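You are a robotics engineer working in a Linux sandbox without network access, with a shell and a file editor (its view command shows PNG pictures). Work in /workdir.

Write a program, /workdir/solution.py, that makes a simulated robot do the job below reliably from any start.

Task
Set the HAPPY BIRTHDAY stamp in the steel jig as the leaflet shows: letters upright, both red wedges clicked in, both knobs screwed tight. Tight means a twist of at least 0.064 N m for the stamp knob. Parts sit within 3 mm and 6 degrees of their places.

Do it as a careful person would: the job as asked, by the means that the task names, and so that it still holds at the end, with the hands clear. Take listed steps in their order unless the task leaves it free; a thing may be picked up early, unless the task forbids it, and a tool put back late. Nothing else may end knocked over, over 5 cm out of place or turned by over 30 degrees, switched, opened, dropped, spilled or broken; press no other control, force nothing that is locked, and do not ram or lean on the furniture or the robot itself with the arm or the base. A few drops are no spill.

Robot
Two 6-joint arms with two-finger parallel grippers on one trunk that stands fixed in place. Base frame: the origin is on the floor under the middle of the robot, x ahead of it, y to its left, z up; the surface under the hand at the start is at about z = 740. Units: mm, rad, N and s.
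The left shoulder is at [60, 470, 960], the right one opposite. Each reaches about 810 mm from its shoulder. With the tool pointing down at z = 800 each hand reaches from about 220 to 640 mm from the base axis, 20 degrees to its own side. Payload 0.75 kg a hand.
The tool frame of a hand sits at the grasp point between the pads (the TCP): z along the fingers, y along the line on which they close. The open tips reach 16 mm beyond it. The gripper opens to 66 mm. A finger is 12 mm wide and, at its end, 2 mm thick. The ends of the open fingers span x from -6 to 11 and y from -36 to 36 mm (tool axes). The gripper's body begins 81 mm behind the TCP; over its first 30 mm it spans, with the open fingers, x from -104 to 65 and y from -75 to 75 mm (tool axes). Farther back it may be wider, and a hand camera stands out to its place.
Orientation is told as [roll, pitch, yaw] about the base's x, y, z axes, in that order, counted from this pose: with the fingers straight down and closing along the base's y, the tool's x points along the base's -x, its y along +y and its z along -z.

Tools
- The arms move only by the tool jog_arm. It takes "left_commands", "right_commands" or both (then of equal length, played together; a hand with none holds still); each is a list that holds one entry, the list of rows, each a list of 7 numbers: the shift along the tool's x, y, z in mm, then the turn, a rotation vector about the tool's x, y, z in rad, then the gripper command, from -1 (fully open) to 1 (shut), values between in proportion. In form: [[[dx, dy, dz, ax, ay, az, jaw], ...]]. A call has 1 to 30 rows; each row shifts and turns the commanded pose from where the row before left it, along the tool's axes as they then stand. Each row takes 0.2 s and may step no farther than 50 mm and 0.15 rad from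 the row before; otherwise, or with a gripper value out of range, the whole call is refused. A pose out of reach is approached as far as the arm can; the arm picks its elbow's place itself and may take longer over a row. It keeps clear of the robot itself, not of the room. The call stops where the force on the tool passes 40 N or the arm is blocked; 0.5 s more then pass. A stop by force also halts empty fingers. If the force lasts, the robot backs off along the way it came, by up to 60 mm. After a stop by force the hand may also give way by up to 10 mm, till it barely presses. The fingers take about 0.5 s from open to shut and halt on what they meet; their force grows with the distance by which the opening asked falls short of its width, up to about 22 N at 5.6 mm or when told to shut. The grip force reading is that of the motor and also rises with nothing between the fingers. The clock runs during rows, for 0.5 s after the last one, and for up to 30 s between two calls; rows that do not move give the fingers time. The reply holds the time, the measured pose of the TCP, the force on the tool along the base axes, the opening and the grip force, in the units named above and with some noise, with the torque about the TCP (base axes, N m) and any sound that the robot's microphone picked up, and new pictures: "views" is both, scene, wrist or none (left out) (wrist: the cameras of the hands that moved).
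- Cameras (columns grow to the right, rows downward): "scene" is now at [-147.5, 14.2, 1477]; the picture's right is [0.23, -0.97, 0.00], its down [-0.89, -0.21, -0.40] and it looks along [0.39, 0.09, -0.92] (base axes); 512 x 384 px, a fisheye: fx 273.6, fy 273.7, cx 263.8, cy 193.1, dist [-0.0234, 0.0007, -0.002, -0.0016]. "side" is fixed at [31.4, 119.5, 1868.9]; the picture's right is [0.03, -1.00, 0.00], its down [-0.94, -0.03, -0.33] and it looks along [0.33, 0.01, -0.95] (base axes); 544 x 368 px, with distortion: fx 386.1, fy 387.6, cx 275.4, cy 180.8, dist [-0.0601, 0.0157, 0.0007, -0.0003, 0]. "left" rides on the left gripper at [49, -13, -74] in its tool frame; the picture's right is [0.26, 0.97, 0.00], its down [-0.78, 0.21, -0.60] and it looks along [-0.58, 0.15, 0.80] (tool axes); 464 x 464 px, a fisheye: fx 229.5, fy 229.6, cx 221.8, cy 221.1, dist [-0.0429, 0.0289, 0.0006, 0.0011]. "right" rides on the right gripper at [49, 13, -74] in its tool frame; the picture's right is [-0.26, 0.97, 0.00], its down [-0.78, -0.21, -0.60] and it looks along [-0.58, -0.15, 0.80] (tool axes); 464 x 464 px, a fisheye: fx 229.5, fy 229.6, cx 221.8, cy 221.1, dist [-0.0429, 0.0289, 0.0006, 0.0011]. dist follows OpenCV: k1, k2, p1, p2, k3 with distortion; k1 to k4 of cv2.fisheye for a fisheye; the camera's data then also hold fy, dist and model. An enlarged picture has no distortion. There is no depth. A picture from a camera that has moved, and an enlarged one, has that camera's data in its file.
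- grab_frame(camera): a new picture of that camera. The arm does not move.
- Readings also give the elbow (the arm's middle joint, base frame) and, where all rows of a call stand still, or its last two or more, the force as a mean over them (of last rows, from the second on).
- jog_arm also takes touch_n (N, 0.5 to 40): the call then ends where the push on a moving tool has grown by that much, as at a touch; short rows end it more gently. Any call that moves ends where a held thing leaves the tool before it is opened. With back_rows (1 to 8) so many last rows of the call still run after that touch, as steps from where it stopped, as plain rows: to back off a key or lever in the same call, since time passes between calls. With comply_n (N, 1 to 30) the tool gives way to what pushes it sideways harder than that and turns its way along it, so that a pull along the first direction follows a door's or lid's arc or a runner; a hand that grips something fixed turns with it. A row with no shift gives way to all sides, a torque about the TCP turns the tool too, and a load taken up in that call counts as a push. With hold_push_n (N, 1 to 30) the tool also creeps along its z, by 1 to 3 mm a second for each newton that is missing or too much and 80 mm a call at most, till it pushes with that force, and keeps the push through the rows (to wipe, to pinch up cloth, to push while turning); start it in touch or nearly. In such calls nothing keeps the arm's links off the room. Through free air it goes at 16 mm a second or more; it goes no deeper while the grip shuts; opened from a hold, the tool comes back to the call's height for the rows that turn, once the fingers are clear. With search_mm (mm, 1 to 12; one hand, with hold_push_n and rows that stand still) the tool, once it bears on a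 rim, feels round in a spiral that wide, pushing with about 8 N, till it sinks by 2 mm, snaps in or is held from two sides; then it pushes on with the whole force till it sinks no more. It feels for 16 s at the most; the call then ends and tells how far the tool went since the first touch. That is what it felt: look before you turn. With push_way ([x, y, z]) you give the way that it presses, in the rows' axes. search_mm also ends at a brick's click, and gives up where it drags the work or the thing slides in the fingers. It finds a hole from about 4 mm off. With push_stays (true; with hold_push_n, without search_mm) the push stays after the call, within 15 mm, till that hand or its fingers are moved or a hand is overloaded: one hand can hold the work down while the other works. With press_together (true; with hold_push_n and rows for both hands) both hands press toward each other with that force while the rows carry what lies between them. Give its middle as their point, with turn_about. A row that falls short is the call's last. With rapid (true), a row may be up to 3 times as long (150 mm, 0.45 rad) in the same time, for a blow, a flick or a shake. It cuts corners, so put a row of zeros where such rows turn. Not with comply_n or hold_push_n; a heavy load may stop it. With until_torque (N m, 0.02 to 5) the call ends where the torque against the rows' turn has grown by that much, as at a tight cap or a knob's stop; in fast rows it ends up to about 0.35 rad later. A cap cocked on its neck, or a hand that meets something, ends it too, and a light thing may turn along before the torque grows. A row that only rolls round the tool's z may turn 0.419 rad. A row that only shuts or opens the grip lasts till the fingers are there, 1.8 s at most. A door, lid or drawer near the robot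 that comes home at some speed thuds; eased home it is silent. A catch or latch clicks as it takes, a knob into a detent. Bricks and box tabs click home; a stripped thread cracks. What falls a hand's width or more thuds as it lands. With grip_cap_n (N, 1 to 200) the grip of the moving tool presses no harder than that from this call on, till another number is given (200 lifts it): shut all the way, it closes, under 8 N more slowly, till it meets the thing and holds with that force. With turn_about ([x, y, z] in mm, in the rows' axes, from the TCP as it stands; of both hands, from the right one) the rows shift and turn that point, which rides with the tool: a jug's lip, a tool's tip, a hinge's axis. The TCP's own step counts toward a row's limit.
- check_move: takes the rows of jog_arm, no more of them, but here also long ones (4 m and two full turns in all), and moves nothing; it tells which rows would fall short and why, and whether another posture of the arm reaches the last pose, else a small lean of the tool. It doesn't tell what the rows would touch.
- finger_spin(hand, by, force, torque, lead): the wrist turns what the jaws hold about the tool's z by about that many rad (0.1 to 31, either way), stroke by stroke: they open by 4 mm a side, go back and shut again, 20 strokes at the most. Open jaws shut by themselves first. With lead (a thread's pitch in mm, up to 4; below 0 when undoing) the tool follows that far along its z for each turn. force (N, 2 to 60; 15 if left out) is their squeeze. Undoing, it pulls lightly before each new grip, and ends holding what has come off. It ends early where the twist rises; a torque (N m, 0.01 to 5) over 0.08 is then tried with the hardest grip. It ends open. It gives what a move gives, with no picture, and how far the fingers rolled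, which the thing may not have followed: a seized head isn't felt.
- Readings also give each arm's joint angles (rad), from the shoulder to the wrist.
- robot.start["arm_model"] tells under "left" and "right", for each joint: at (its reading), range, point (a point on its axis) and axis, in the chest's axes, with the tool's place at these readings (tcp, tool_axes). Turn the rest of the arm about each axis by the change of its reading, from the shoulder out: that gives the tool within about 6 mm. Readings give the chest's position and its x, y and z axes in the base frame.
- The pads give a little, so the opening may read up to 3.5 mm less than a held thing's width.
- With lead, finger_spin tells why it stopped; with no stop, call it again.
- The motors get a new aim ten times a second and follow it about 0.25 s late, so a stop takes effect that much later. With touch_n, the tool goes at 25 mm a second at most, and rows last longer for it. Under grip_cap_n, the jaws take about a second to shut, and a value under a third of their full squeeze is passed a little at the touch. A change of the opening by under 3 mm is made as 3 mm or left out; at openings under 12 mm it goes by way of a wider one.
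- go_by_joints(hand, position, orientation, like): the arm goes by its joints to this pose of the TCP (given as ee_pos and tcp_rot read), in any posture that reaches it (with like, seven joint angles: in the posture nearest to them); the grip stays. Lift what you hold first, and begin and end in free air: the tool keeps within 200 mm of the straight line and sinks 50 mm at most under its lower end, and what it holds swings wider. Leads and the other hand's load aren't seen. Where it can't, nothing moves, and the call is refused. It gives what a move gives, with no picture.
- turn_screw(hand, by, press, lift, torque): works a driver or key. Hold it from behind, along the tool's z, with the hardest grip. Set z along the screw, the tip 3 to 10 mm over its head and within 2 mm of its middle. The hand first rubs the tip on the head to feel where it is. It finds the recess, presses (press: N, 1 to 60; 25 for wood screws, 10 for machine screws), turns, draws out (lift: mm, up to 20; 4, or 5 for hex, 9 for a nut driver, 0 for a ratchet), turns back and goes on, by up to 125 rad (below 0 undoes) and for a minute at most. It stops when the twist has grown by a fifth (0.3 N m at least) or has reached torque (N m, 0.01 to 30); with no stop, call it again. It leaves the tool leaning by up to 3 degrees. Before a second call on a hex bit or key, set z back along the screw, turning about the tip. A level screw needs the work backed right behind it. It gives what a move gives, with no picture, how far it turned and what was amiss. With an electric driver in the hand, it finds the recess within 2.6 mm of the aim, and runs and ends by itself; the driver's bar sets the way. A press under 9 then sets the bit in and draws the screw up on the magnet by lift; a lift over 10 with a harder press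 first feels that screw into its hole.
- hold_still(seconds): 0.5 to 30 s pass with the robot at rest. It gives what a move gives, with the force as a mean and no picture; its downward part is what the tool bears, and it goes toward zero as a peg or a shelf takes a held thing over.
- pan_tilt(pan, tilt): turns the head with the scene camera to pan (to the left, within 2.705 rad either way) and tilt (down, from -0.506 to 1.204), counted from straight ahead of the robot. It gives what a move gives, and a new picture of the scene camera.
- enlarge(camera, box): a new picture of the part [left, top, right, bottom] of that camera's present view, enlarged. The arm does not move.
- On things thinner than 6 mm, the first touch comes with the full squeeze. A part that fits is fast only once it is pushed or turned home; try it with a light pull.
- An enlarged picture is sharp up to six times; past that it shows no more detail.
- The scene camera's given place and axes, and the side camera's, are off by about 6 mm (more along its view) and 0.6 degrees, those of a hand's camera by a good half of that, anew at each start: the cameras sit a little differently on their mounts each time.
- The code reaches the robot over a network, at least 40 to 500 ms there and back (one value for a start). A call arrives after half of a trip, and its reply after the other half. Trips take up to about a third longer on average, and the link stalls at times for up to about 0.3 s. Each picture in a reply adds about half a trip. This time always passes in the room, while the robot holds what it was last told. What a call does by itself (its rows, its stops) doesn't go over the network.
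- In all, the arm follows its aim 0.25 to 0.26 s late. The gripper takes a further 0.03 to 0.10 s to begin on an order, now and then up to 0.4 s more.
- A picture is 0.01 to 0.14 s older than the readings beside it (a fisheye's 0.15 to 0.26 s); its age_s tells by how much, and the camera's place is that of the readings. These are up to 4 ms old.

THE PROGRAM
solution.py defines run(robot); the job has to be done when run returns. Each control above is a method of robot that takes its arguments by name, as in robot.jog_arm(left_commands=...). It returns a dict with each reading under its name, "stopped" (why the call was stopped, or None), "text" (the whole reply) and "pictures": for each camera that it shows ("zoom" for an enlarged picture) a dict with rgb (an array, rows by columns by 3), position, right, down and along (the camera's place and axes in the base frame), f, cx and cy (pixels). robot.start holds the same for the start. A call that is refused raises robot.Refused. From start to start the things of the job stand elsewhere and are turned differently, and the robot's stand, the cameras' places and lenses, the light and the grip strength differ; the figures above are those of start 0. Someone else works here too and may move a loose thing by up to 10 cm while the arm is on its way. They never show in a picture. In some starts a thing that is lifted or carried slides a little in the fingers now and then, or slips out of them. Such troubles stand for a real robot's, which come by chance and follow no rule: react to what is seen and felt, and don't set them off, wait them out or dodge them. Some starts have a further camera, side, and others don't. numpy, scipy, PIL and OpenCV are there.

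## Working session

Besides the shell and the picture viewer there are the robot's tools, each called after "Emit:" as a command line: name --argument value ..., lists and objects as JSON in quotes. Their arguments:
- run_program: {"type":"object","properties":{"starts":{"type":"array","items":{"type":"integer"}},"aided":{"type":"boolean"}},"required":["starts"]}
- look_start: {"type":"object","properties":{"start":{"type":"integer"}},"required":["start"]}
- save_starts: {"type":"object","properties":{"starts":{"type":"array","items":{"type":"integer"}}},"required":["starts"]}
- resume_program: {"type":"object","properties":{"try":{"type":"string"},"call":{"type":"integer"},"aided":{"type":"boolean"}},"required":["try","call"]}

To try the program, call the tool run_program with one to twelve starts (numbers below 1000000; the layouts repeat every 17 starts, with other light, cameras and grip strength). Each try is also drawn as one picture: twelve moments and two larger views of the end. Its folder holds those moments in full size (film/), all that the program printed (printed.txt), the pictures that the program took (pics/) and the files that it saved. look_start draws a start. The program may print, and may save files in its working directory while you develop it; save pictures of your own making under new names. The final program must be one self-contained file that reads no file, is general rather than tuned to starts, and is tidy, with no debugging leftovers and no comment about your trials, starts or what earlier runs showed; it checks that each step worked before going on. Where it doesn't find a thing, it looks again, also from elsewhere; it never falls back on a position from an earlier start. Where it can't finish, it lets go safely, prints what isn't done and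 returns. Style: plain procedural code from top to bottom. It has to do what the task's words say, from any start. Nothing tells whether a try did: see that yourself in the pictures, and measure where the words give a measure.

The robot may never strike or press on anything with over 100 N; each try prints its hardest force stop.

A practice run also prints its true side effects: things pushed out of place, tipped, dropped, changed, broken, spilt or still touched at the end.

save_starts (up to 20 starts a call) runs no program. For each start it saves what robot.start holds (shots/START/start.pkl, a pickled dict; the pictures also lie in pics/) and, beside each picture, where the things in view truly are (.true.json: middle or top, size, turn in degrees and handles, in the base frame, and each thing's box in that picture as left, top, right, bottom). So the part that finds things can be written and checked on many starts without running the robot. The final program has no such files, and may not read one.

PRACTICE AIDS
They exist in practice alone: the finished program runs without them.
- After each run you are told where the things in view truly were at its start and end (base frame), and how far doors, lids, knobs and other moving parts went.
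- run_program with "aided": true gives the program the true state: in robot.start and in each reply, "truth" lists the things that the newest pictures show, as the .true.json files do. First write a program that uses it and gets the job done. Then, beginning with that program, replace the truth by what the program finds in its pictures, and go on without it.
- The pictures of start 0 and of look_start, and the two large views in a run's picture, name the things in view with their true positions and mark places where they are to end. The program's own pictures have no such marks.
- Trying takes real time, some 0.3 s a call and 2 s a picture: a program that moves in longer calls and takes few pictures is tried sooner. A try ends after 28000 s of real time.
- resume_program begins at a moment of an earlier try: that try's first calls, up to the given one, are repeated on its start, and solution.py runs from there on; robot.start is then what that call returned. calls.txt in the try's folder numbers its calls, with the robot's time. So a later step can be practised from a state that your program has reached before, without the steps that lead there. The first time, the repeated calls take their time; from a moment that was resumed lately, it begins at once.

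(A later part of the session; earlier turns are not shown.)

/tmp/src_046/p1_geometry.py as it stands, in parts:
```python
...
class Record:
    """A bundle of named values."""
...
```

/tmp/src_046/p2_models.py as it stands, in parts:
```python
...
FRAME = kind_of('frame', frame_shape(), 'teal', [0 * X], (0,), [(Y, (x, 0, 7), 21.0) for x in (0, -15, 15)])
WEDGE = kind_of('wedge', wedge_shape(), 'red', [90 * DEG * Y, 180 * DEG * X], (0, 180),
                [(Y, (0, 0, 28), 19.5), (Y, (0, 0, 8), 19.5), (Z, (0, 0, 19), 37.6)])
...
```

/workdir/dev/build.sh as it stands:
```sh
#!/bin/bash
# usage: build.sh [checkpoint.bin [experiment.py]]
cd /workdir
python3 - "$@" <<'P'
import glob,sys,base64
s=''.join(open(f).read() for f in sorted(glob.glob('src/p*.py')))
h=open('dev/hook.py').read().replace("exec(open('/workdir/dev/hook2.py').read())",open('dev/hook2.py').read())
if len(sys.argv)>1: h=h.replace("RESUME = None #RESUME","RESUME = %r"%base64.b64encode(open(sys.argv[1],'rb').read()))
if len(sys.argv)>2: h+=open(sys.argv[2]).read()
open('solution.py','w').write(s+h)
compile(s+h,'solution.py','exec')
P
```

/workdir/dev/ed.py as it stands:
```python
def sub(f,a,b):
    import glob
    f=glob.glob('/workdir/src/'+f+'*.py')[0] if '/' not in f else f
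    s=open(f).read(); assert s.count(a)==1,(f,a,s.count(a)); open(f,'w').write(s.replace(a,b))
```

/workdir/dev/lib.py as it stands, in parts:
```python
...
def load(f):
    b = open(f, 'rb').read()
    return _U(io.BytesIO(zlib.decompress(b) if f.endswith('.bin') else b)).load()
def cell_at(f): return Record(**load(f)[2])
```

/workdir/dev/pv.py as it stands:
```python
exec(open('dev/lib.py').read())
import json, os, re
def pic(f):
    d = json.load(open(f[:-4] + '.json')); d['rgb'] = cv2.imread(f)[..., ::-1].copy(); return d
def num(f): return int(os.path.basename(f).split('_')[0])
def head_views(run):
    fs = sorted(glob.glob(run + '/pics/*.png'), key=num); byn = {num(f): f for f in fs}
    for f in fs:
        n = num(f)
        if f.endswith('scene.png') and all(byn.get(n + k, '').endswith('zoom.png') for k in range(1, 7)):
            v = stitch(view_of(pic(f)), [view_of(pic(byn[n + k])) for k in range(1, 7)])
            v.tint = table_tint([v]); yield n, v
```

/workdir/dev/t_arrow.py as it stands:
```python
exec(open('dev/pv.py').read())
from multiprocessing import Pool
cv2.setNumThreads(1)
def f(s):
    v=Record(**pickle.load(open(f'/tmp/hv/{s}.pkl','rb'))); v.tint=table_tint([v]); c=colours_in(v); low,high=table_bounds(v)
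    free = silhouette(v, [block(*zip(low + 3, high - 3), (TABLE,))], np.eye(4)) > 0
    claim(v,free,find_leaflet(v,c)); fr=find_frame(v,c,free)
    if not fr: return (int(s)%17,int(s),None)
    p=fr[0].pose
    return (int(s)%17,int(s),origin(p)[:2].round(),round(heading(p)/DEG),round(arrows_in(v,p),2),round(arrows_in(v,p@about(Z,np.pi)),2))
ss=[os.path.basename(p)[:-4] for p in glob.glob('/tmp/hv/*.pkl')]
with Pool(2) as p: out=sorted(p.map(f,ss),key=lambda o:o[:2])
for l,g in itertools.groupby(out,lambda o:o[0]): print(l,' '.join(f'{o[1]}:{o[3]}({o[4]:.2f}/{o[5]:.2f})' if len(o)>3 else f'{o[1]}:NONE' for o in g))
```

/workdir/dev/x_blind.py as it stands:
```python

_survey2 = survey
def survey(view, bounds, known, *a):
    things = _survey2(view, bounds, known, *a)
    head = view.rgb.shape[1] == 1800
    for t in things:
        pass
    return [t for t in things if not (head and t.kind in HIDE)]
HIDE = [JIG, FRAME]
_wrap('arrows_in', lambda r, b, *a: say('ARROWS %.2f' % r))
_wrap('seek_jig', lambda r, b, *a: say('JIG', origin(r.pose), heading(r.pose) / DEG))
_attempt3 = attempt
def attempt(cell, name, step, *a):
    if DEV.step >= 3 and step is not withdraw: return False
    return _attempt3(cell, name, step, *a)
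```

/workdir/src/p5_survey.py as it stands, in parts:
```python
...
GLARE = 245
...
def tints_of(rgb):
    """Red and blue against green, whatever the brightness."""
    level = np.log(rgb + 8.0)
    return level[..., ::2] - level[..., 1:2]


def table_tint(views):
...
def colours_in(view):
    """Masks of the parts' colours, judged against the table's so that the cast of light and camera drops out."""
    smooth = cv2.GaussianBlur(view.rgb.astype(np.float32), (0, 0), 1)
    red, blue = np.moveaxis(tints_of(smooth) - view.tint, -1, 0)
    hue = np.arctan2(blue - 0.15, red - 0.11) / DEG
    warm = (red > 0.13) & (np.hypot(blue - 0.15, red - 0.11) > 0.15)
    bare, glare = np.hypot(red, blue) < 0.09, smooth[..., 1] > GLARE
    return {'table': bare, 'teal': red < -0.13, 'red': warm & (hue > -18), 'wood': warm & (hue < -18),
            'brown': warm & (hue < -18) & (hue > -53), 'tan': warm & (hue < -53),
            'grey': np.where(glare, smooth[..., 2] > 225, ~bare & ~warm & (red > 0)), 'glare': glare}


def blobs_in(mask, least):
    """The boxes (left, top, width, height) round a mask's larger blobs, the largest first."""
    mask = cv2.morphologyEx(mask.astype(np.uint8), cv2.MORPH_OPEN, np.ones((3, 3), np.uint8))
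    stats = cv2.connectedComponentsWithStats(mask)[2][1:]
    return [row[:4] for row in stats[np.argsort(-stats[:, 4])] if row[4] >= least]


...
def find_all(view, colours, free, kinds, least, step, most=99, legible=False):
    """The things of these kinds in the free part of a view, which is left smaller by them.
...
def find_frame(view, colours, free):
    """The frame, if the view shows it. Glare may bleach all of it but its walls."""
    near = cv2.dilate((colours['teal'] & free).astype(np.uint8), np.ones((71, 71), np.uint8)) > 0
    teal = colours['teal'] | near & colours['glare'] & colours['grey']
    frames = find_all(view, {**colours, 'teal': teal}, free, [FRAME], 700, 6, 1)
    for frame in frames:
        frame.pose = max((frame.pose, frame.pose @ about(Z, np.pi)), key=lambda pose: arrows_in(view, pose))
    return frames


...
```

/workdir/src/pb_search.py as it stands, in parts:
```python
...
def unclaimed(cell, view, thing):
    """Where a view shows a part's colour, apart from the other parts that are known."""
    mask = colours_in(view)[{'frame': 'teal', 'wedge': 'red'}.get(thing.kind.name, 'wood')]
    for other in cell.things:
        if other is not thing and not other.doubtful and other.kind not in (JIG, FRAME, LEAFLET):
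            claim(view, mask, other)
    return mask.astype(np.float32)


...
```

View /tmp/m.png

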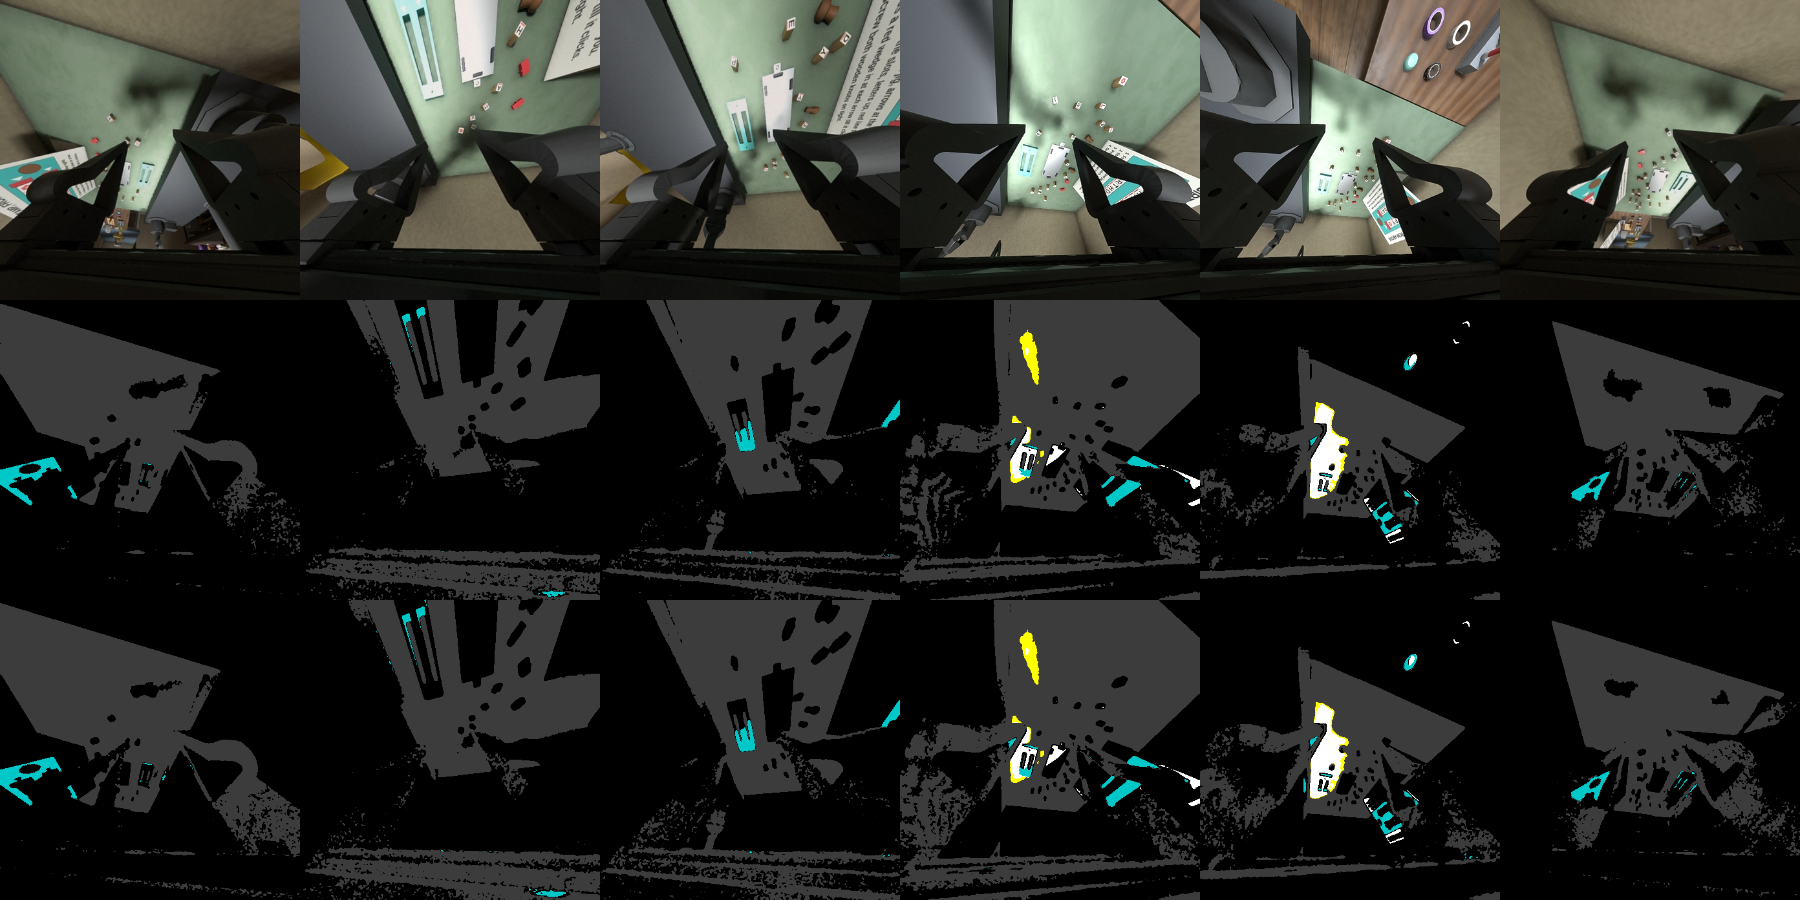

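```bash
cd /workdir; cat > /tmp/t1.py <<'E'
exec(open('dev/pv.py').read())
cell=cell_at('runs/052_start257/ck0076_02.bin')
ims=[]
def masks(rgb,tint):
    v=Record(rgb=rgb,tint=tint); c=colours_in(v)
    smooth = cv2.GaussianBlur(rgb.astype(np.float32), (0, 0), 1)
    red, blue = np.moveaxis(tints_of(smooth) - tint, -1, 0)
    out=[]
    for t in (0.08,0.12):
        m=np.zeros_like(rgb); m[c['table']]=(60,60,60); m[c['grey']&c['glare']]=(255,255,255); m[(blue-red>t)&(red<0.08)&(blue>0.06)]=(80,80,255); m[c['teal']]=(0,200,200)
        out.append(m)
    return out
for n in (132,136,138,143,145,150):
    f=f'runs/052_start257/pics/{n}_zoom.png'
    rgb=cv2.imread(f)[...,::-1]
    row=[rgb]+masks(rgb,cell.arms[1].tint)
    ims.append(np.vstack([cv2.resize(r,(300,300)) for r in row]))
top=np.hstack(ims)
ims=[]
for s in ('257','255','250'):
    v=Record(**pickle.load(open(f'/tmp/hv/{s}.pkl','rb'))); v.tint=table_tint([v])
    ims.append(np.vstack([cv2.resize(r,(600,300)) for r in [v.rgb]+masks(v.rgb,v.tint)[:1]]))
cv2.imwrite('/tmp/m.png',np.vstack([top,np.hstack(ims)])[...,::-1])
E
python3 /tmp/t1.py
```

```text
(no output)
```

View /tmp/m.png

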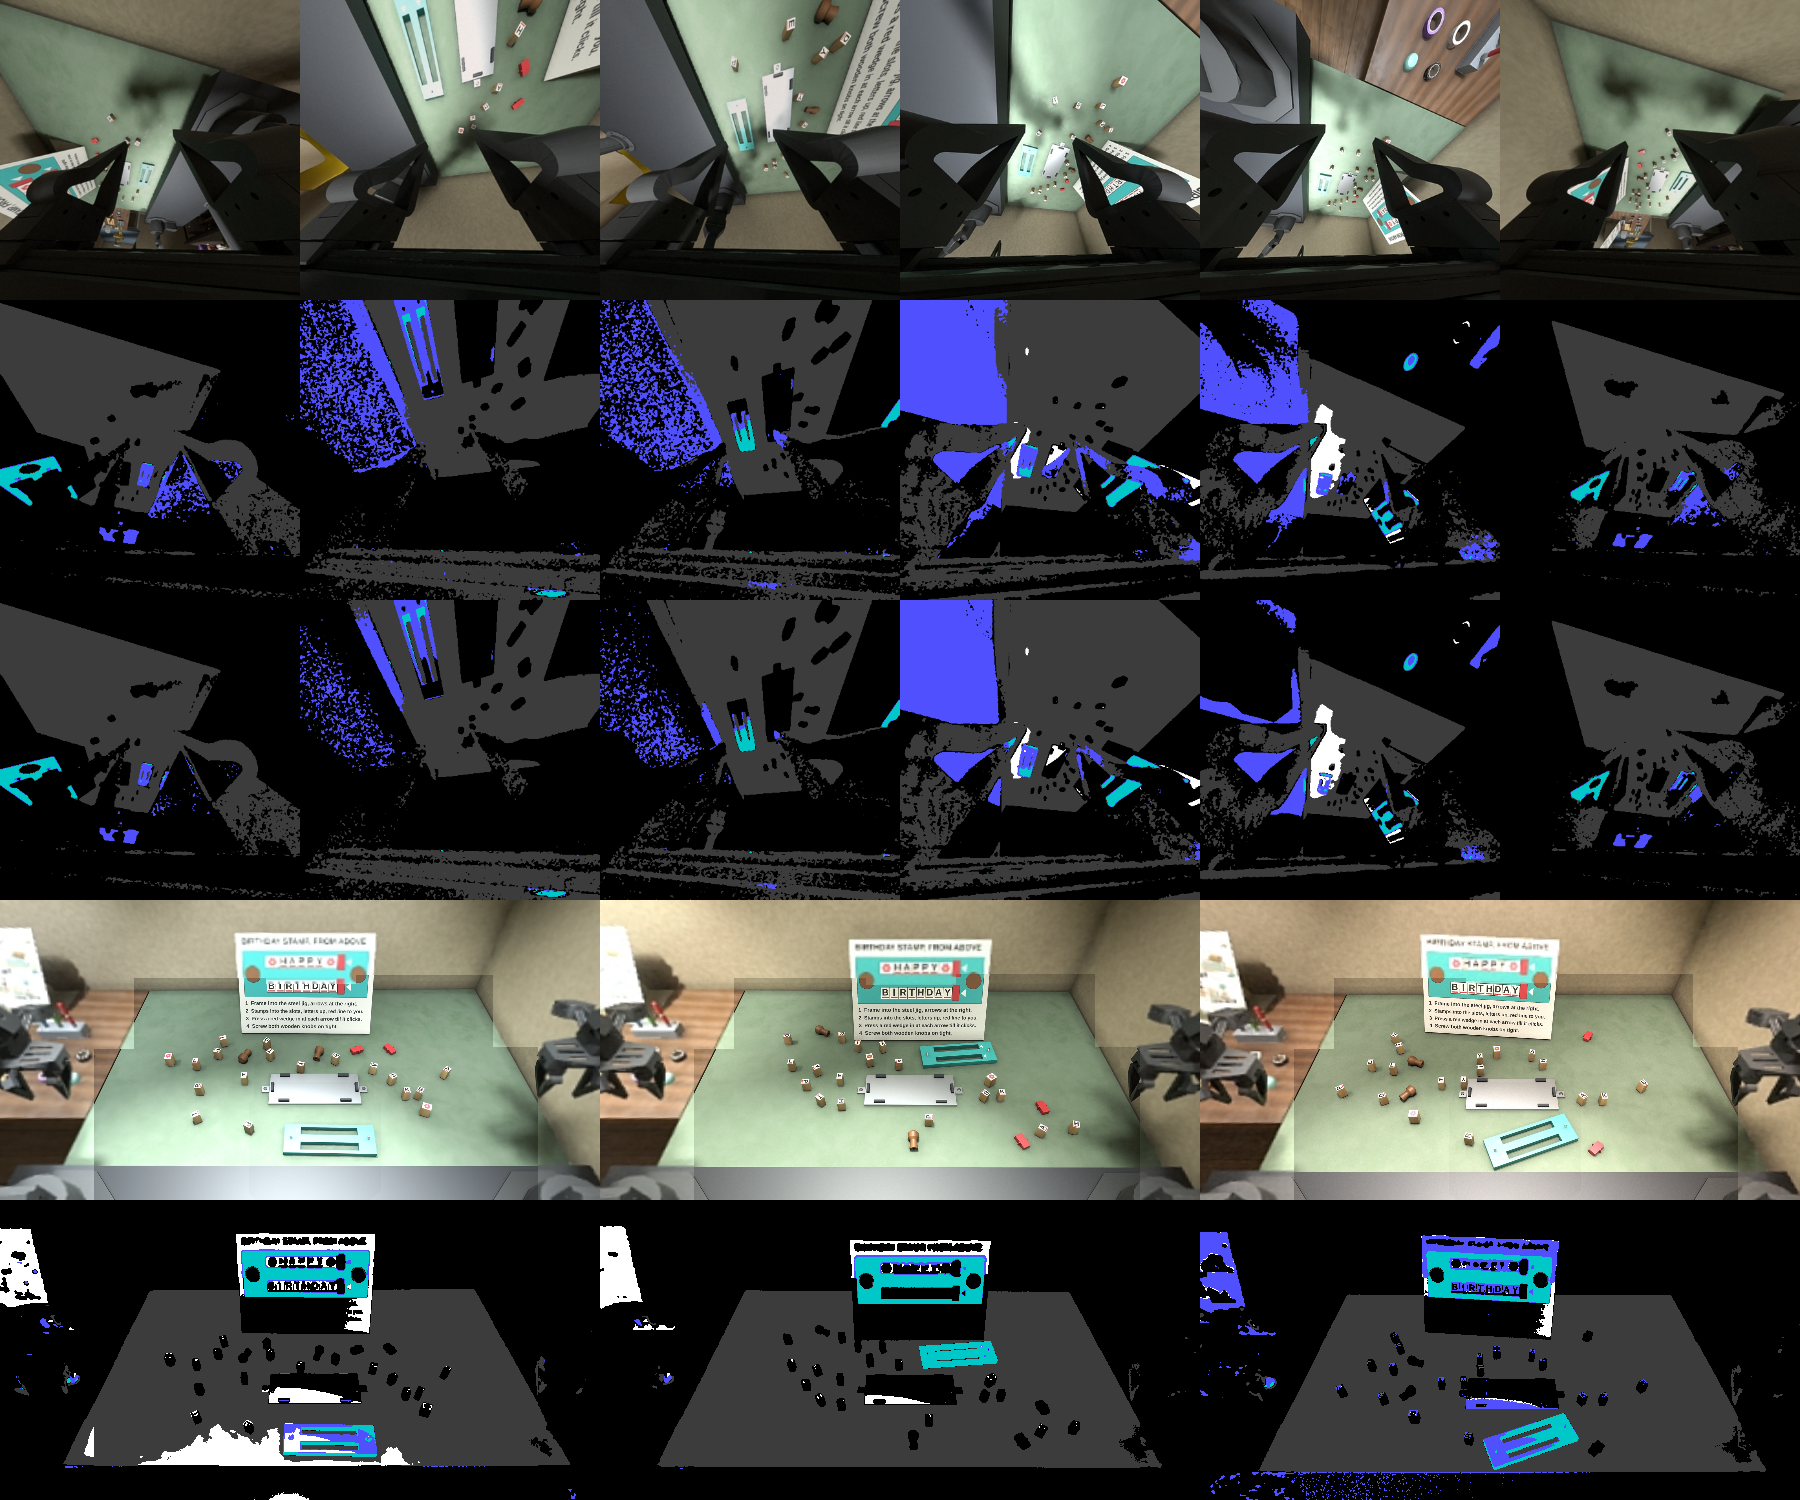

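```bash
cd /workdir; cp -r src /tmp/src_c14; python3 - <<'E'
exec(open('dev/ed.py').read())
sub('p5', """    bare, glare = np.hypot(red, blue) < 0.09, smooth[..., 1] > GLARE
    return {'table': bare, 'teal': red < -0.13, 'red': warm & (hue > -18), 'wood': warm & (hue < -18),
            'brown': warm & (hue < -18) & (hue > -53), 'tan': warm & (hue < -53),
            'grey': np.where(glare, smooth[..., 2] > 225, ~bare & ~warm & (red > 0)), 'glare': glare}
""", """    bare, glare = np.hypot(red, blue) < 0.09, smooth[..., 1] > GLARE
    white = glare & (smooth[..., 2] > 225)
    return {'table': bare, 'teal': red < -0.13, 'red': warm & (hue > -18), 'wood': warm & (hue < -18),
            'brown': warm & (hue < -18) & (hue > -53), 'tan': warm & (hue < -53), 'glare': glare,
            'grey': white | ~glare & ~bare & ~warm & (red > 0), 'pale': white | (blue > np.maximum(red, 0) + 0.07)}


def frame_mask(colours, free=True):
    \"\"\"Where a view shows teal, with the pale places round it: glare may bleach all of the frame but its walls.\"\"\"
    near = cv2.dilate((colours['teal'] & free).astype(np.uint8), np.ones((71, 71), np.uint8)) > 0
    return colours['teal'] | near & colours['pale']
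""")
sub('p5', """    \"\"\"The frame, if the view shows it. Glare may bleach all of it but its walls.\"\"\"
    near = cv2.dilate((colours['teal'] & free).astype(np.uint8), np.ones((71, 71), np.uint8)) > 0
    teal = colours['teal'] | near & colours['glare'] & colours['grey']
    frames = find_all(view, {**colours, 'teal': teal}, free, [FRAME], 700, 6, 1)
""", """    \"\"\"The frame, if the view shows it, with its arrows at the right end.\"\"\"
    frames = find_all(view, {**colours, 'teal': frame_mask(colours, free)}, free, [FRAME], 700, 6, 1)
""")
sub('pb', """    mask = colours_in(view)[{'frame': 'teal', 'wedge': 'red'}.get(thing.kind.name, 'wood')]
""", """    colours = colours_in(view)
    mask = frame_mask(colours) if thing.kind is FRAME else colours['red' if thing.kind is WEDGE else 'wood']
""")
E
time python3 dev/t_arrow.py
```

```text
0 102:-84(0.95/0.00) 119:-85(0.95/0.01) 136:-84(0.83/0.01) 153:-84(0.97/0.01) 170:-84(0.94/0.01) 187:-84(0.97/0.01) 204:-84(0.95/0.01) 238:-84(0.92/0.01) 255:-84(0.91/0.00)
1 103:169(0.98/0.01) 120:169(0.97/0.02) 137:169(0.79/0.00) 154:170(1.00/0.01) 171:169(0.99/0.01) 188:170(0.99/0.01) 239:169(1.00/0.01) 256:169(0.99/0.00)
2 104:89(0.16/0.00) 121:88(0.32/0.00) 138:89(0.35/0.00) 155:88(0.15/0.00) 172:89(0.32/0.00) 189:89(0.28/0.00) 240:88(0.41/0.00) 257:89(0.03/0.00)
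3 105:-97(0.95/0.01) 122:-97(0.94/0.00) 139:-98(0.94/0.01) 156:-98(0.97/0.01) 173:-97(0.98/0.01) 190:-98(0.98/0.01) 241:-98(0.97/0.01) 258:-97(0.91/0.02)
4 106:3(0.99/0.00) 123:3(0.98/0.01) 140:3(0.99/0.02) 157:3(0.85/0.00) 174:3(0.97/0.01) 191:4(0.99/0.00) 208:3(0.98/0.01) 225:3(0.97/0.01) 259:4(0.98/0.01)
5 107:-117(0.95/0.02) 124:-118(0.97/0.00) 141:-117(0.98/0.00) 158:-118(0.74/0.00) 175:-117(0.99/0.01) 192:-118(0.73/0.00) 243:-118(0.95/0.00) 260:-118(0.98/0.01)
6 108:-42(0.99/0.01) 125:-42(0.92/0.01) 142:-42(0.98/0.00) 159:-42(0.99/0.02) 176:-42(1.00/0.00) 193:-42(0.99/0.01) 244:-42(1.00/0.01) 261:-43(1.01/0.01)
7 109:-79(0.91/0.00) 126:-79(0.97/0.02) 143:-80(0.99/0.01) 160:-79(0.94/0.00) 177:-80(0.96/0.01) 194:-80(0.94/0.01) 211:-78(0.96/0.01) 228:-80(0.79/0.01) 262:-79(0.93/0.00)
8 110:-18(0.94/0.01) 127:-19(0.93/0.00) 144:-19(0.90/0.00) 161:-18(0.93/0.01) 178:-19(0.91/0.00) 195:-19(0.93/0.00) 212:-19(0.92/0.01) 229:-18(0.94/0.00) 263:-18(0.60/0.01)
9 111:-86(0.97/0.01) 128:-86(0.91/0.01) 145:-86(0.89/0.01) 162:-87(0.81/0.00) 179:-85(0.91/0.01) 196:-86(0.95/0.02) 213:-86(0.96/0.01) 230:-86(0.94/0.01) 264:-87(0.97/0.01)
10 112:-90(0.84/0.01) 129:-90(0.96/0.00) 146:-90(0.98/0.02) 163:-89(0.93/0.00) 180:-90(0.89/0.00) 197:-91(0.96/0.01) 248:-90(0.90/0.00) 265:-91(0.99/0.01)
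11 113:34(0.90/0.01) 130:34(0.91/0.00) 147:33(0.87/0.00) 164:34(0.87/0.00) 181:34(0.89/0.00) 198:34(0.94/0.01) 215:34(0.75/0.00) 232:34(0.90/0.00) 266:33(0.90/0.01)
12 114:111(0.14/0.00) 131:110(0.09/0.00) 148:110(0.37/0.00) 165:111(0.12/0.00) 182:110(0.32/0.00) 199:110(0.35/0.00) 250:110(0.06/0.00)
13 115:-107(0.90/0.00) 132:-107(0.98/0.01) 149:-106(0.97/0.00) 166:-108(0.99/0.01) 183:-107(0.97/0.01) 200:-107(0.77/0.00) 251:-106(0.86/0.00)
14 116:-162(0.89/0.00) 133:-163(0.96/0.01) 150:-162(0.96/0.01) 167:-162(0.96/0.02) 184:-162(1.00/0.01) 201:-163(0.98/0.00) 252:-163(0.97/0.02)
15 117:-94(0.98/0.01) 134:-94(0.93/0.00) 151:-93(0.95/0.01) 168:-93(0.87/0.01) 185:-94(0.96/0.01) 202:-93(0.97/0.00) 253:-94(0.97/0.01)
16 101:-163(0.88/0.01) 118:-163(0.95/0.01) 135:-163(0.90/0.00) 152:-163(0.94/0.02) 169:-163(0.96/0.01) 186:-163(0.94/0.00) 203:-162(0.96/0.01) 220:-163(0.92/0.01) 237:-163(0.94/0.03) 254:-163(0.96/0.01)
real	1m8.929s
user	2m6.869s
sys	0m2.812s
```

```bash
cd /workdir; time python3 dev/t_gain.py 1,1.1,1.25 257 250 104 155 131 165 263 215 240 2>&1 | cut -c1-250; bash dev/build.sh; cat dev/x_blind.py >> solution.py
```

```text
257 | 1.0: n=25 F[287. -73.] 89   | 1.1: n=25  leaflet:3/0 | 1.25: n=24 -jig leaflet:7/0
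250 | 1.0: n=25 F[286. -77.] 110   | 1.1: n=25 -stamp* leaflet:3/0 | 1.25: n=24 -stamp* -wedge leaflet:5/1
104 | 1.0: n=25 F[288. -55.] 89   | 1.1: n=25   | 1.25: n=25  leaflet:4/0
155 | 1.0: n=25 F[283. -49.] 88   | 1.1: n=25   | 1.25: n=25  leaflet:8/0
131 | 1.0: n=25 F[286. -71.] 109   | 1.1: n=25 -stamp*  | 1.25: n=25 -stamp* leaflet:4/0
165 | 1.0: n=25 F[305. -77.] 110   | 1.1: n=25 -stamp*  | 1.25: n=25 -stamp* 
263 | 1.0: n=24 F[ 724. -437.] -18 -wedge  | 1.1: n=25 -wedge leaflet:3/0 stamp:308/55 | 1.25: n=25 -wedge leaflet:17/2 stamp:308/55
215 | 1.0: n=25 F[ 676. -408.] 34   | 1.1: n=25  leaflet:7/0 | 1.25: n=25  leaflet:15/1 stampH:0/179 stampH:0/180 wedge:16/115
240 | 1.0: n=25 F[281. -62.] 88   | 1.1: n=25   | 1.25: n=25  leaflet:3/0
real	2m43.853s
user	4m46.376s
sys	0m0.988s
```

Emit:
run_program --starts '[257,263]'

```text
start 257: the program ran to its end; ended at 437 s after 143 calls; force stops 0; side effects: none; picture: runs/053_start257/film.png
truly, at the start (base frame, mm): stamp frame middle [286.0, -66.0, 754.0], turned 89.0 degrees; flower stamp middle [552.0, 401.0, 758.0], turned -178.0 degrees; letter h stamp middle [474.0, -254.0, 758.0], turned -151.0 degrees; letter a stamp middle [514.0, -206.0, 758.0], turned 161.0 degrees; letter p stamp middle [316.0, 138.0, 758.0], turned 150.0 degrees; letter p stamp middle [575.0, 259.0, 758.0], turned 165.0 degrees; letter y stamp middle [520.0, 6.0, 758.0], turned 162.0 degrees; flower stamp middle [369.0, -324.0, 758.0], turned 67.0 degrees; letter b stamp middle [423.0, -319.0, 758.0], turned -124.0 degrees; letter i stamp middle [630.0, 250.0, 758.0], turned -159.0 degrees; letter r stamp middle [438.0, 289.0, 758.0], turned -3.0 degrees; letter t stamp middle [346.0, 278.0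, 758.0], turned 30.0 degrees; letter h stamp middle [552.0, -98.0, 758.0], turned 143.0 degrees; letter d stamp middle [618.0, 113.0, 758.0], turned -124.0 degrees; letter a stamp middle [498.0, -412.0, 758.0], turned -137.0 degrees; letter y stamp middle [571.0, 99.0, 758.0], turned 54.0 degrees
truly, at the end (base frame, mm): stamp frame middle [452.0, -33.0, 762.0], turned -90.0 degrees; flower stamp middle [552.0, 401.0, 758.0], turned -178.0 degrees; letter h stamp middle [474.0, -254.0, 758.0], turned -151.0 degrees; letter a stamp middle [514.0, -206.0, 758.0], turned 161.0 degrees; letter p stamp middle [316.0, 138.0, 758.0], turned 150.0 degrees; letter p stamp middle [575.0, 259.0, 758.0], turned 165.0 degrees; letter y stamp middle [520.0, 6.0, 758.0], turned 162.0 degrees; flower stamp middle [369.0, -324.0, 758.0], turned 67.0 degrees; letter b stamp middle [423.0, -319.0, 758.0], turned -124.0 degrees; letter i stamp middle [630.0, 250.0, 758.0], turned -159.0 degrees; letter r stamp middle [438.0, 289.0, 758.0], turned -3.0 degrees; letter t stamp middle [346.0, 278.0, 758.0], turned 30.0 degrees; letter h stamp middle [552.0, -98.0, 758.0], turned 143.0 degrees; letter d stamp middle [618.0, 113.0, 758.0], turned -124.0 degrees; letter a stamp middle [498.0, -412.0, 758.0], turned -137.0 degrees; letter y stamp middle [571.0, 99.0, 758.0], turned 54.0 degrees
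Not done: setting * in *HAPPY*; setting H in *HAPPY*; setting A in *HAPPY*; setting P in *HAPPY*; setting P in *HAPPY*; setting Y in *HAPPY*; setting * in *HAPPY*; setting B in BIRTHDAY; setting I in BIRTHDAY; setting R in BIRTHDAY; setting T in BIRTHDAY; setting H in BIRTHDAY; setting D in BIRTHDAY; setting A in BIRTHDAY; setting Y in BIRTHDAY; clicking the wedge in after *HAPPY*; clicking the wedge in after BIRTHDAY; screwing the left knob tight; screwing the right knob tight; leaving the spare stamps as they were; checking the rows.

start 263: the program ran to its end; ended at 561 s after 154 calls; force stops 0; side effects: none; picture: runs/053_start263/film.png
truly, at the start (base frame, mm): stamp frame middle [738.0, -458.0, 754.0], turned -19.0 degrees; flower stamp middle [412.0, 47.0, 758.0], turned -71.0 degrees; letter h stamp middle [424.0, -336.0, 758.0], turned 29.0 degrees; letter a stamp middle [632.0, -257.0, 758.0], turned 14.0 degrees; letter p stamp middle [380.0, 331.0, 758.0], turned 19.0 degrees; letter p stamp middle [625.0, 264.0, 758.0], turned -1.0 degrees; letter y stamp middle [465.0, 157.0, 758.0], turned -93.0 degrees; flower stamp middle [524.0, -206.0, 758.0], turned -25.0 degrees; letter b stamp middle [564.0, 5.0, 758.0], turned 90.0 degrees; letter i stamp middle [280.0, -7.0, 758.0], turned 146.0 degrees; letter r stamp middle [565.0, 80.0, 758.0], turned 179.0 degrees; letter t stamp middle [461.0, 262.0, 758.0], turned -137.0 degrees; letter h stamp middle [630.0, -137.0, 758.0], turned -9.0 degrees; letter d stamp middle [518.0, 126.0, 758.0], turned -30.0 degrees; letter a stamp middle [337.0, -78.0, 758.0], turned 13.0 degrees; letter y stamp middle [279.0, 124.0, 758.0], turned -83.0 degrees
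truly, at the end (base frame, mm): stamp frame middle [452.0, -133.0, 762.0], turned -90.0 degrees; flower stamp middle [412.0, 47.0, 758.0], turned -71.0 degrees; letter h stamp middle [424.0, -336.0, 758.0], turned 29.0 degrees; letter a stamp middle [632.0, -257.0, 758.0], turned 14.0 degrees; letter p stamp middle [380.0, 331.0, 758.0], turned 19.0 degrees; letter p stamp middle [625.0, 264.0, 758.0], turned -1.0 degrees; letter y stamp middle [465.0, 157.0, 758.0], turned -93.0 degrees; flower stamp middle [524.0, -206.0, 758.0], turned -25.0 degrees; letter b stamp middle [564.0, 5.0, 758.0], turned 90.0 degrees; letter i stamp middle [280.0, -7.0, 758.0], turned 146.0 degrees; letter r stamp middle [565.0, 80.0, 758.0], turned 179.0 degrees; letter t stamp middle [461.0, 262.0, 758.0], turned -137.0 degrees; letter h stamp middle [630.0, -137.0, 758.0], turned -9.0 degrees; letter d stamp middle [518.0, 126.0, 758.0], turned -30.0 degrees; letter a stamp middle [337.0, -78.0, 758.0], turned 13.0 degrees; letter y stamp middle [279.0, 124.0, 758.0], turned -83.0 degrees
Not done: setting * in *HAPPY*; setting H in *HAPPY*; setting A in *HAPPY*; setting P in *HAPPY*; setting P in *HAPPY*; setting Y in *HAPPY*; setting * in *HAPPY*; setting B in BIRTHDAY; setting I in BIRTHDAY; setting R in BIRTHDAY; setting T in BIRTHDAY; setting H in BIRTHDAY; setting D in BIRTHDAY; setting A in BIRTHDAY; setting Y in BIRTHDAY; clicking the wedge in after *HAPPY*; clicking the wedge in after BIRTHDAY; screwing the left knob tight; screwing the right knob tight; leaving the spare stamps as they were; checking the rows.
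```

```bash
cd /workdir; grep -h "survey" runs/049_start263/say.txt | head -5; for r in runs/053_*; do echo $r; grep -v ARROWS $r/say.txt | cut -c1-150 | head -50; done
```

```text
[11 15s] survey {'leaflet': 1, 'jig': 1, 'frame': 1, 'wedge': 2, 'knob': 2} **AABDEHHIKLPPRTYY []
[84 272s] survey {'leaflet': 1, 'jig': 1, 'frame': 1, 'wedge': 2, 'knob': 2} **?AABDEHHIKLPPRTYY [('stamp', None, array([ 486., -690.,  758.]))]
[87 297s] survey {'leaflet': 0, 'jig': 0, 'frame': 0, 'wedge': 0, 'knob': 0}  []
[92 323s] survey {'leaflet': 0, 'jig': 0, 'frame': 0, 'wedge': 0, 'knob': 0}  []
[97 347s] survey {'leaflet': 0, 'jig': 0, 'frame': 0, 'wedge': 0, 'knob': 0}  []
runs/053_start257
[0 0s] STEP 1 calibrate
[11 13s] survey {'leaflet': 1, 'jig': 1, 'frame': 1, 'wedge': 2, 'knob': 2} **AABDEHHIKLPPRTYY []
[74 210s] adjust 4 46 (array([-0.28,  0.02, -0.06,  0.51,  1.71, -2.33]), array([0.18, 3.59, 7.26]), array([-0.31,  0.05, -0.08])) (array([-0.14,  0.2
[76 223s] STEP 2 fetch_hemmed_in
[83 223s] survey {'leaflet': 1, 'jig': 1, 'frame': 1, 'wedge': 2, 'knob': 2} **AABDEHHIKLPPRTYY []
[86 244s] survey {'leaflet': 0, 'jig': 1, 'frame': 0, 'wedge': 0, 'knob': 0}  []
[95 282s] JIG [447.17 -33.39 741.06] -89.86534890692438
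[100 308s] survey {'leaflet': 0, 'jig': 0, 'frame': 1, 'wedge': 0, 'knob': 0}  []
[108 339s]   POSE frame share 0.83 [281.49 -67.04 754.81] was [278.74 -65.84 754.  ] axes z [-0.01 -0.01  1.  ] cpu 23
[108 339s] STEP 3 set_frame
[108 339s] PLAN frame None [282. -67.] ('right', 'tilt 1', np.float64(21.0), 4.5, True, array([447., -33.]), 3.6)
[110 368s]   fit r frame share 0.82 [-0.42  0.79  0.47] [ 0.41  0.33 -0.08] z 1.3 w 66.1
[119 381s]   fit r frameH share 0.87 [ 0.7  -0.46  0.23] [-0.09 -0.09  0.29] z 48.1 w 20.7
[123 398s]   fit r frameH share 0.84 [0.43 0.35 0.38] [-0.07  0.17 -0.05] z 52.9 w 20.7
[124 400s]     glide 2 miss [-0.4  -1.71 -0.7 ] [-0.33 -0.38  0.1 ] [1.0, 1.3, 2.8]
[130 407s]     settle 6 [ 0.88 -0.13  0.2 ] [ 0.08 -0.09 -0.  ]
[132 412s]     glide 10 miss [-0.43 -0.78 -5.66] [-0.33  0.02  0.  ] [-5.3, -4.2, 9.8]
[132 412s]   LOWER 0
[133 412s]   fit r frameH share 0.75 [ 0.    0.1  -0.04] [-0.28 -0.09 -0.01] z 13.5 w 20.7
[133 412s]   fit r frameH share 0.76 [ 0.   -0.01 -0.01] [-0.05  0.01  0.01] z 13.6 w 20.7
[134 415s]     glide 10 miss [-0.13 -0.48 -0.67] [-0.32 -0.09  0.17] [16.4, 18.0, -6.4]
[134 415s]   LOWER 2
[135 415s]   fit r frameH share 0.83 [ 0.1   0.06 -0.03] [ 0.19  0.1  -0.  ] z 8.5 w 20.7
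[140 422s]   fit r frame share 0.81 [ 0.35 -0.28 -0.53] [0.02 0.02 0.04] z 8.9 w 65.8
[140 422s] STEP 4 withdraw
[143 436s] end; real 214 s
runs/053_start263
[0 0s] STEP 1 calibrate
[11 15s] survey {'leaflet': 1, 'jig': 1, 'frame': 1, 'wedge': 2, 'knob': 2} **AABDEHHIKLPPRTYY []
[75 256s] adjust 4 42 (array([-0.91,  0.24, -0.37,  3.53,  0.28,  1.24]), array([3.44, 5.01, 2.1 ]), array([-0.09, -0.54,  0.78])) (array([ 0.05, -0.2
[77 272s] STEP 2 fetch_hemmed_in
[84 272s] survey {'leaflet': 1, 'jig': 1, 'frame': 1, 'wedge': 2, 'knob': 2} **?AABDEHHIKLPPRTYY [('stamp', None, array([ 488., -689.,  758.]))]
[87 298s] survey {'leaflet': 0, 'jig': 0, 'frame': 0, 'wedge': 0, 'knob': 0}  []
[89 305s] survey {'leaflet': 0, 'jig': 1, 'frame': 0, 'wedge': 0, 'knob': 0}  []
[93 317s] JIG [ 454.53 -130.2   740.99] -89.79890726352598
[95 322s] survey {'leaflet': 0, 'jig': 0, 'frame': 0, 'wedge': 0, 'knob': 0}  []
[98 331s] survey {'leaflet': 0, 'jig': 0, 'frame': 0, 'wedge': 0, 'knob': 0}  []
[100 335s] survey {'leaflet': 0, 'jig': 0, 'frame': 0, 'wedge': 0, 'knob': 0}  []
[102 341s] survey {'leaflet': 0, 'jig': 0, 'frame': 0, 'wedge': 0, 'knob': 0}  []
[106 357s] survey {'leaflet': 0, 'jig': 0, 'frame': 0, 'wedge': 0, 'knob': 0}  []
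[108 361s] survey {'leaflet': 0, 'jig': 0, 'frame': 0, 'wedge': 0, 'knob': 0}  []
[112 379s] survey {'leaflet': 0, 'jig': 0, 'frame': 1, 'wedge': 0, 'knob': 0} ?_ [('stamp', None, array([ 823., -285.,  752.]))]
[124 446s]   POSE frame share 0.79 [ 741.47 -453.79  754.03] was [ 741.72 -453.16  754.  ] axes z [ 0. -0.  1.] cpu 20
[124 446s] STEP 3 set_frame
[124 446s] PLAN frame None [ 741. -454.] ('right', 'tilt 25', np.float64(21.0), 4.5, True, array([ 455., -130.]), 8.3)
[128 488s]   fit r frame share 0.83 [ 0.81 -0.88  0.36] [-0.05 -0.17  0.12] z 0.4 w 65.9
[135 502s]   fit r frameH share 0.75 [0.56 0.33 0.08] [ 0.03  0.21 -0.48] z 43.3 w 20.8
[135 502s]   fit r frameH share 0.74 [-0.01  0.02  0.03] [ 0.09  0.   -0.03] z 43.3 w 20.8
[139 520s]   fit r frameH share 0.76 [-0.27 -0.06 -0.11] [ 0.17 -0.26  0.  ] z 55.1 w 20.8
[139 520s]   fit r frameH share 0.79 [-0.06  0.01  0.01] [-0.05 -0.02 -0.02] z 55.1 w 20.8
[140 523s]     glide 2 miss [-4.07  3.25  0.7 ] [ 1.35  0.74 -0.43] [0.6, 1.3, 1.2]
[144 532s]     glide 10 miss [-1.74 -1.39 -6.35] [-0.25  0.22  0.19] [-12.0, -12.4, 6.8]
[144 532s]   LOWER 0
[145 532s]   fit r frameH share 0.75 [ 0.04 -0.06  0.09] [-0.33  0.19  0.12] z 13.7 w 20.8
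[145 532s]   fit r frameH share 0.75 [-0.05 -0.01  0.04] [-0.02  0.    0.01] z 13.6 w 20.8
[146 536s]     glide 10 miss [-0.11  0.17 -1.45] [ 0.16 -0.49 -0.26] [13.9, 15.1, -8.4]
[146 536s]   LOWER 2
[147 536s]   fit r frameH share 0.72 [-0.05 -0.19  0.  ] [-0.1   0.39  0.18] z 9.3 w 20.8
[147 536s]   fit r frameH share 0.73 [ 0.02 -0.02 -0.01] [-0.01  0.01  0.02] z 9.3 w 20.8
[152 546s]   fit r frame share 0.84 [-0.94 -1.68 -6.54] [-0.48 -0.22  0.23] z 8.0 w 65.6
[152 546s] STEP 4 withdraw
[154 561s] end; real 246 s
```

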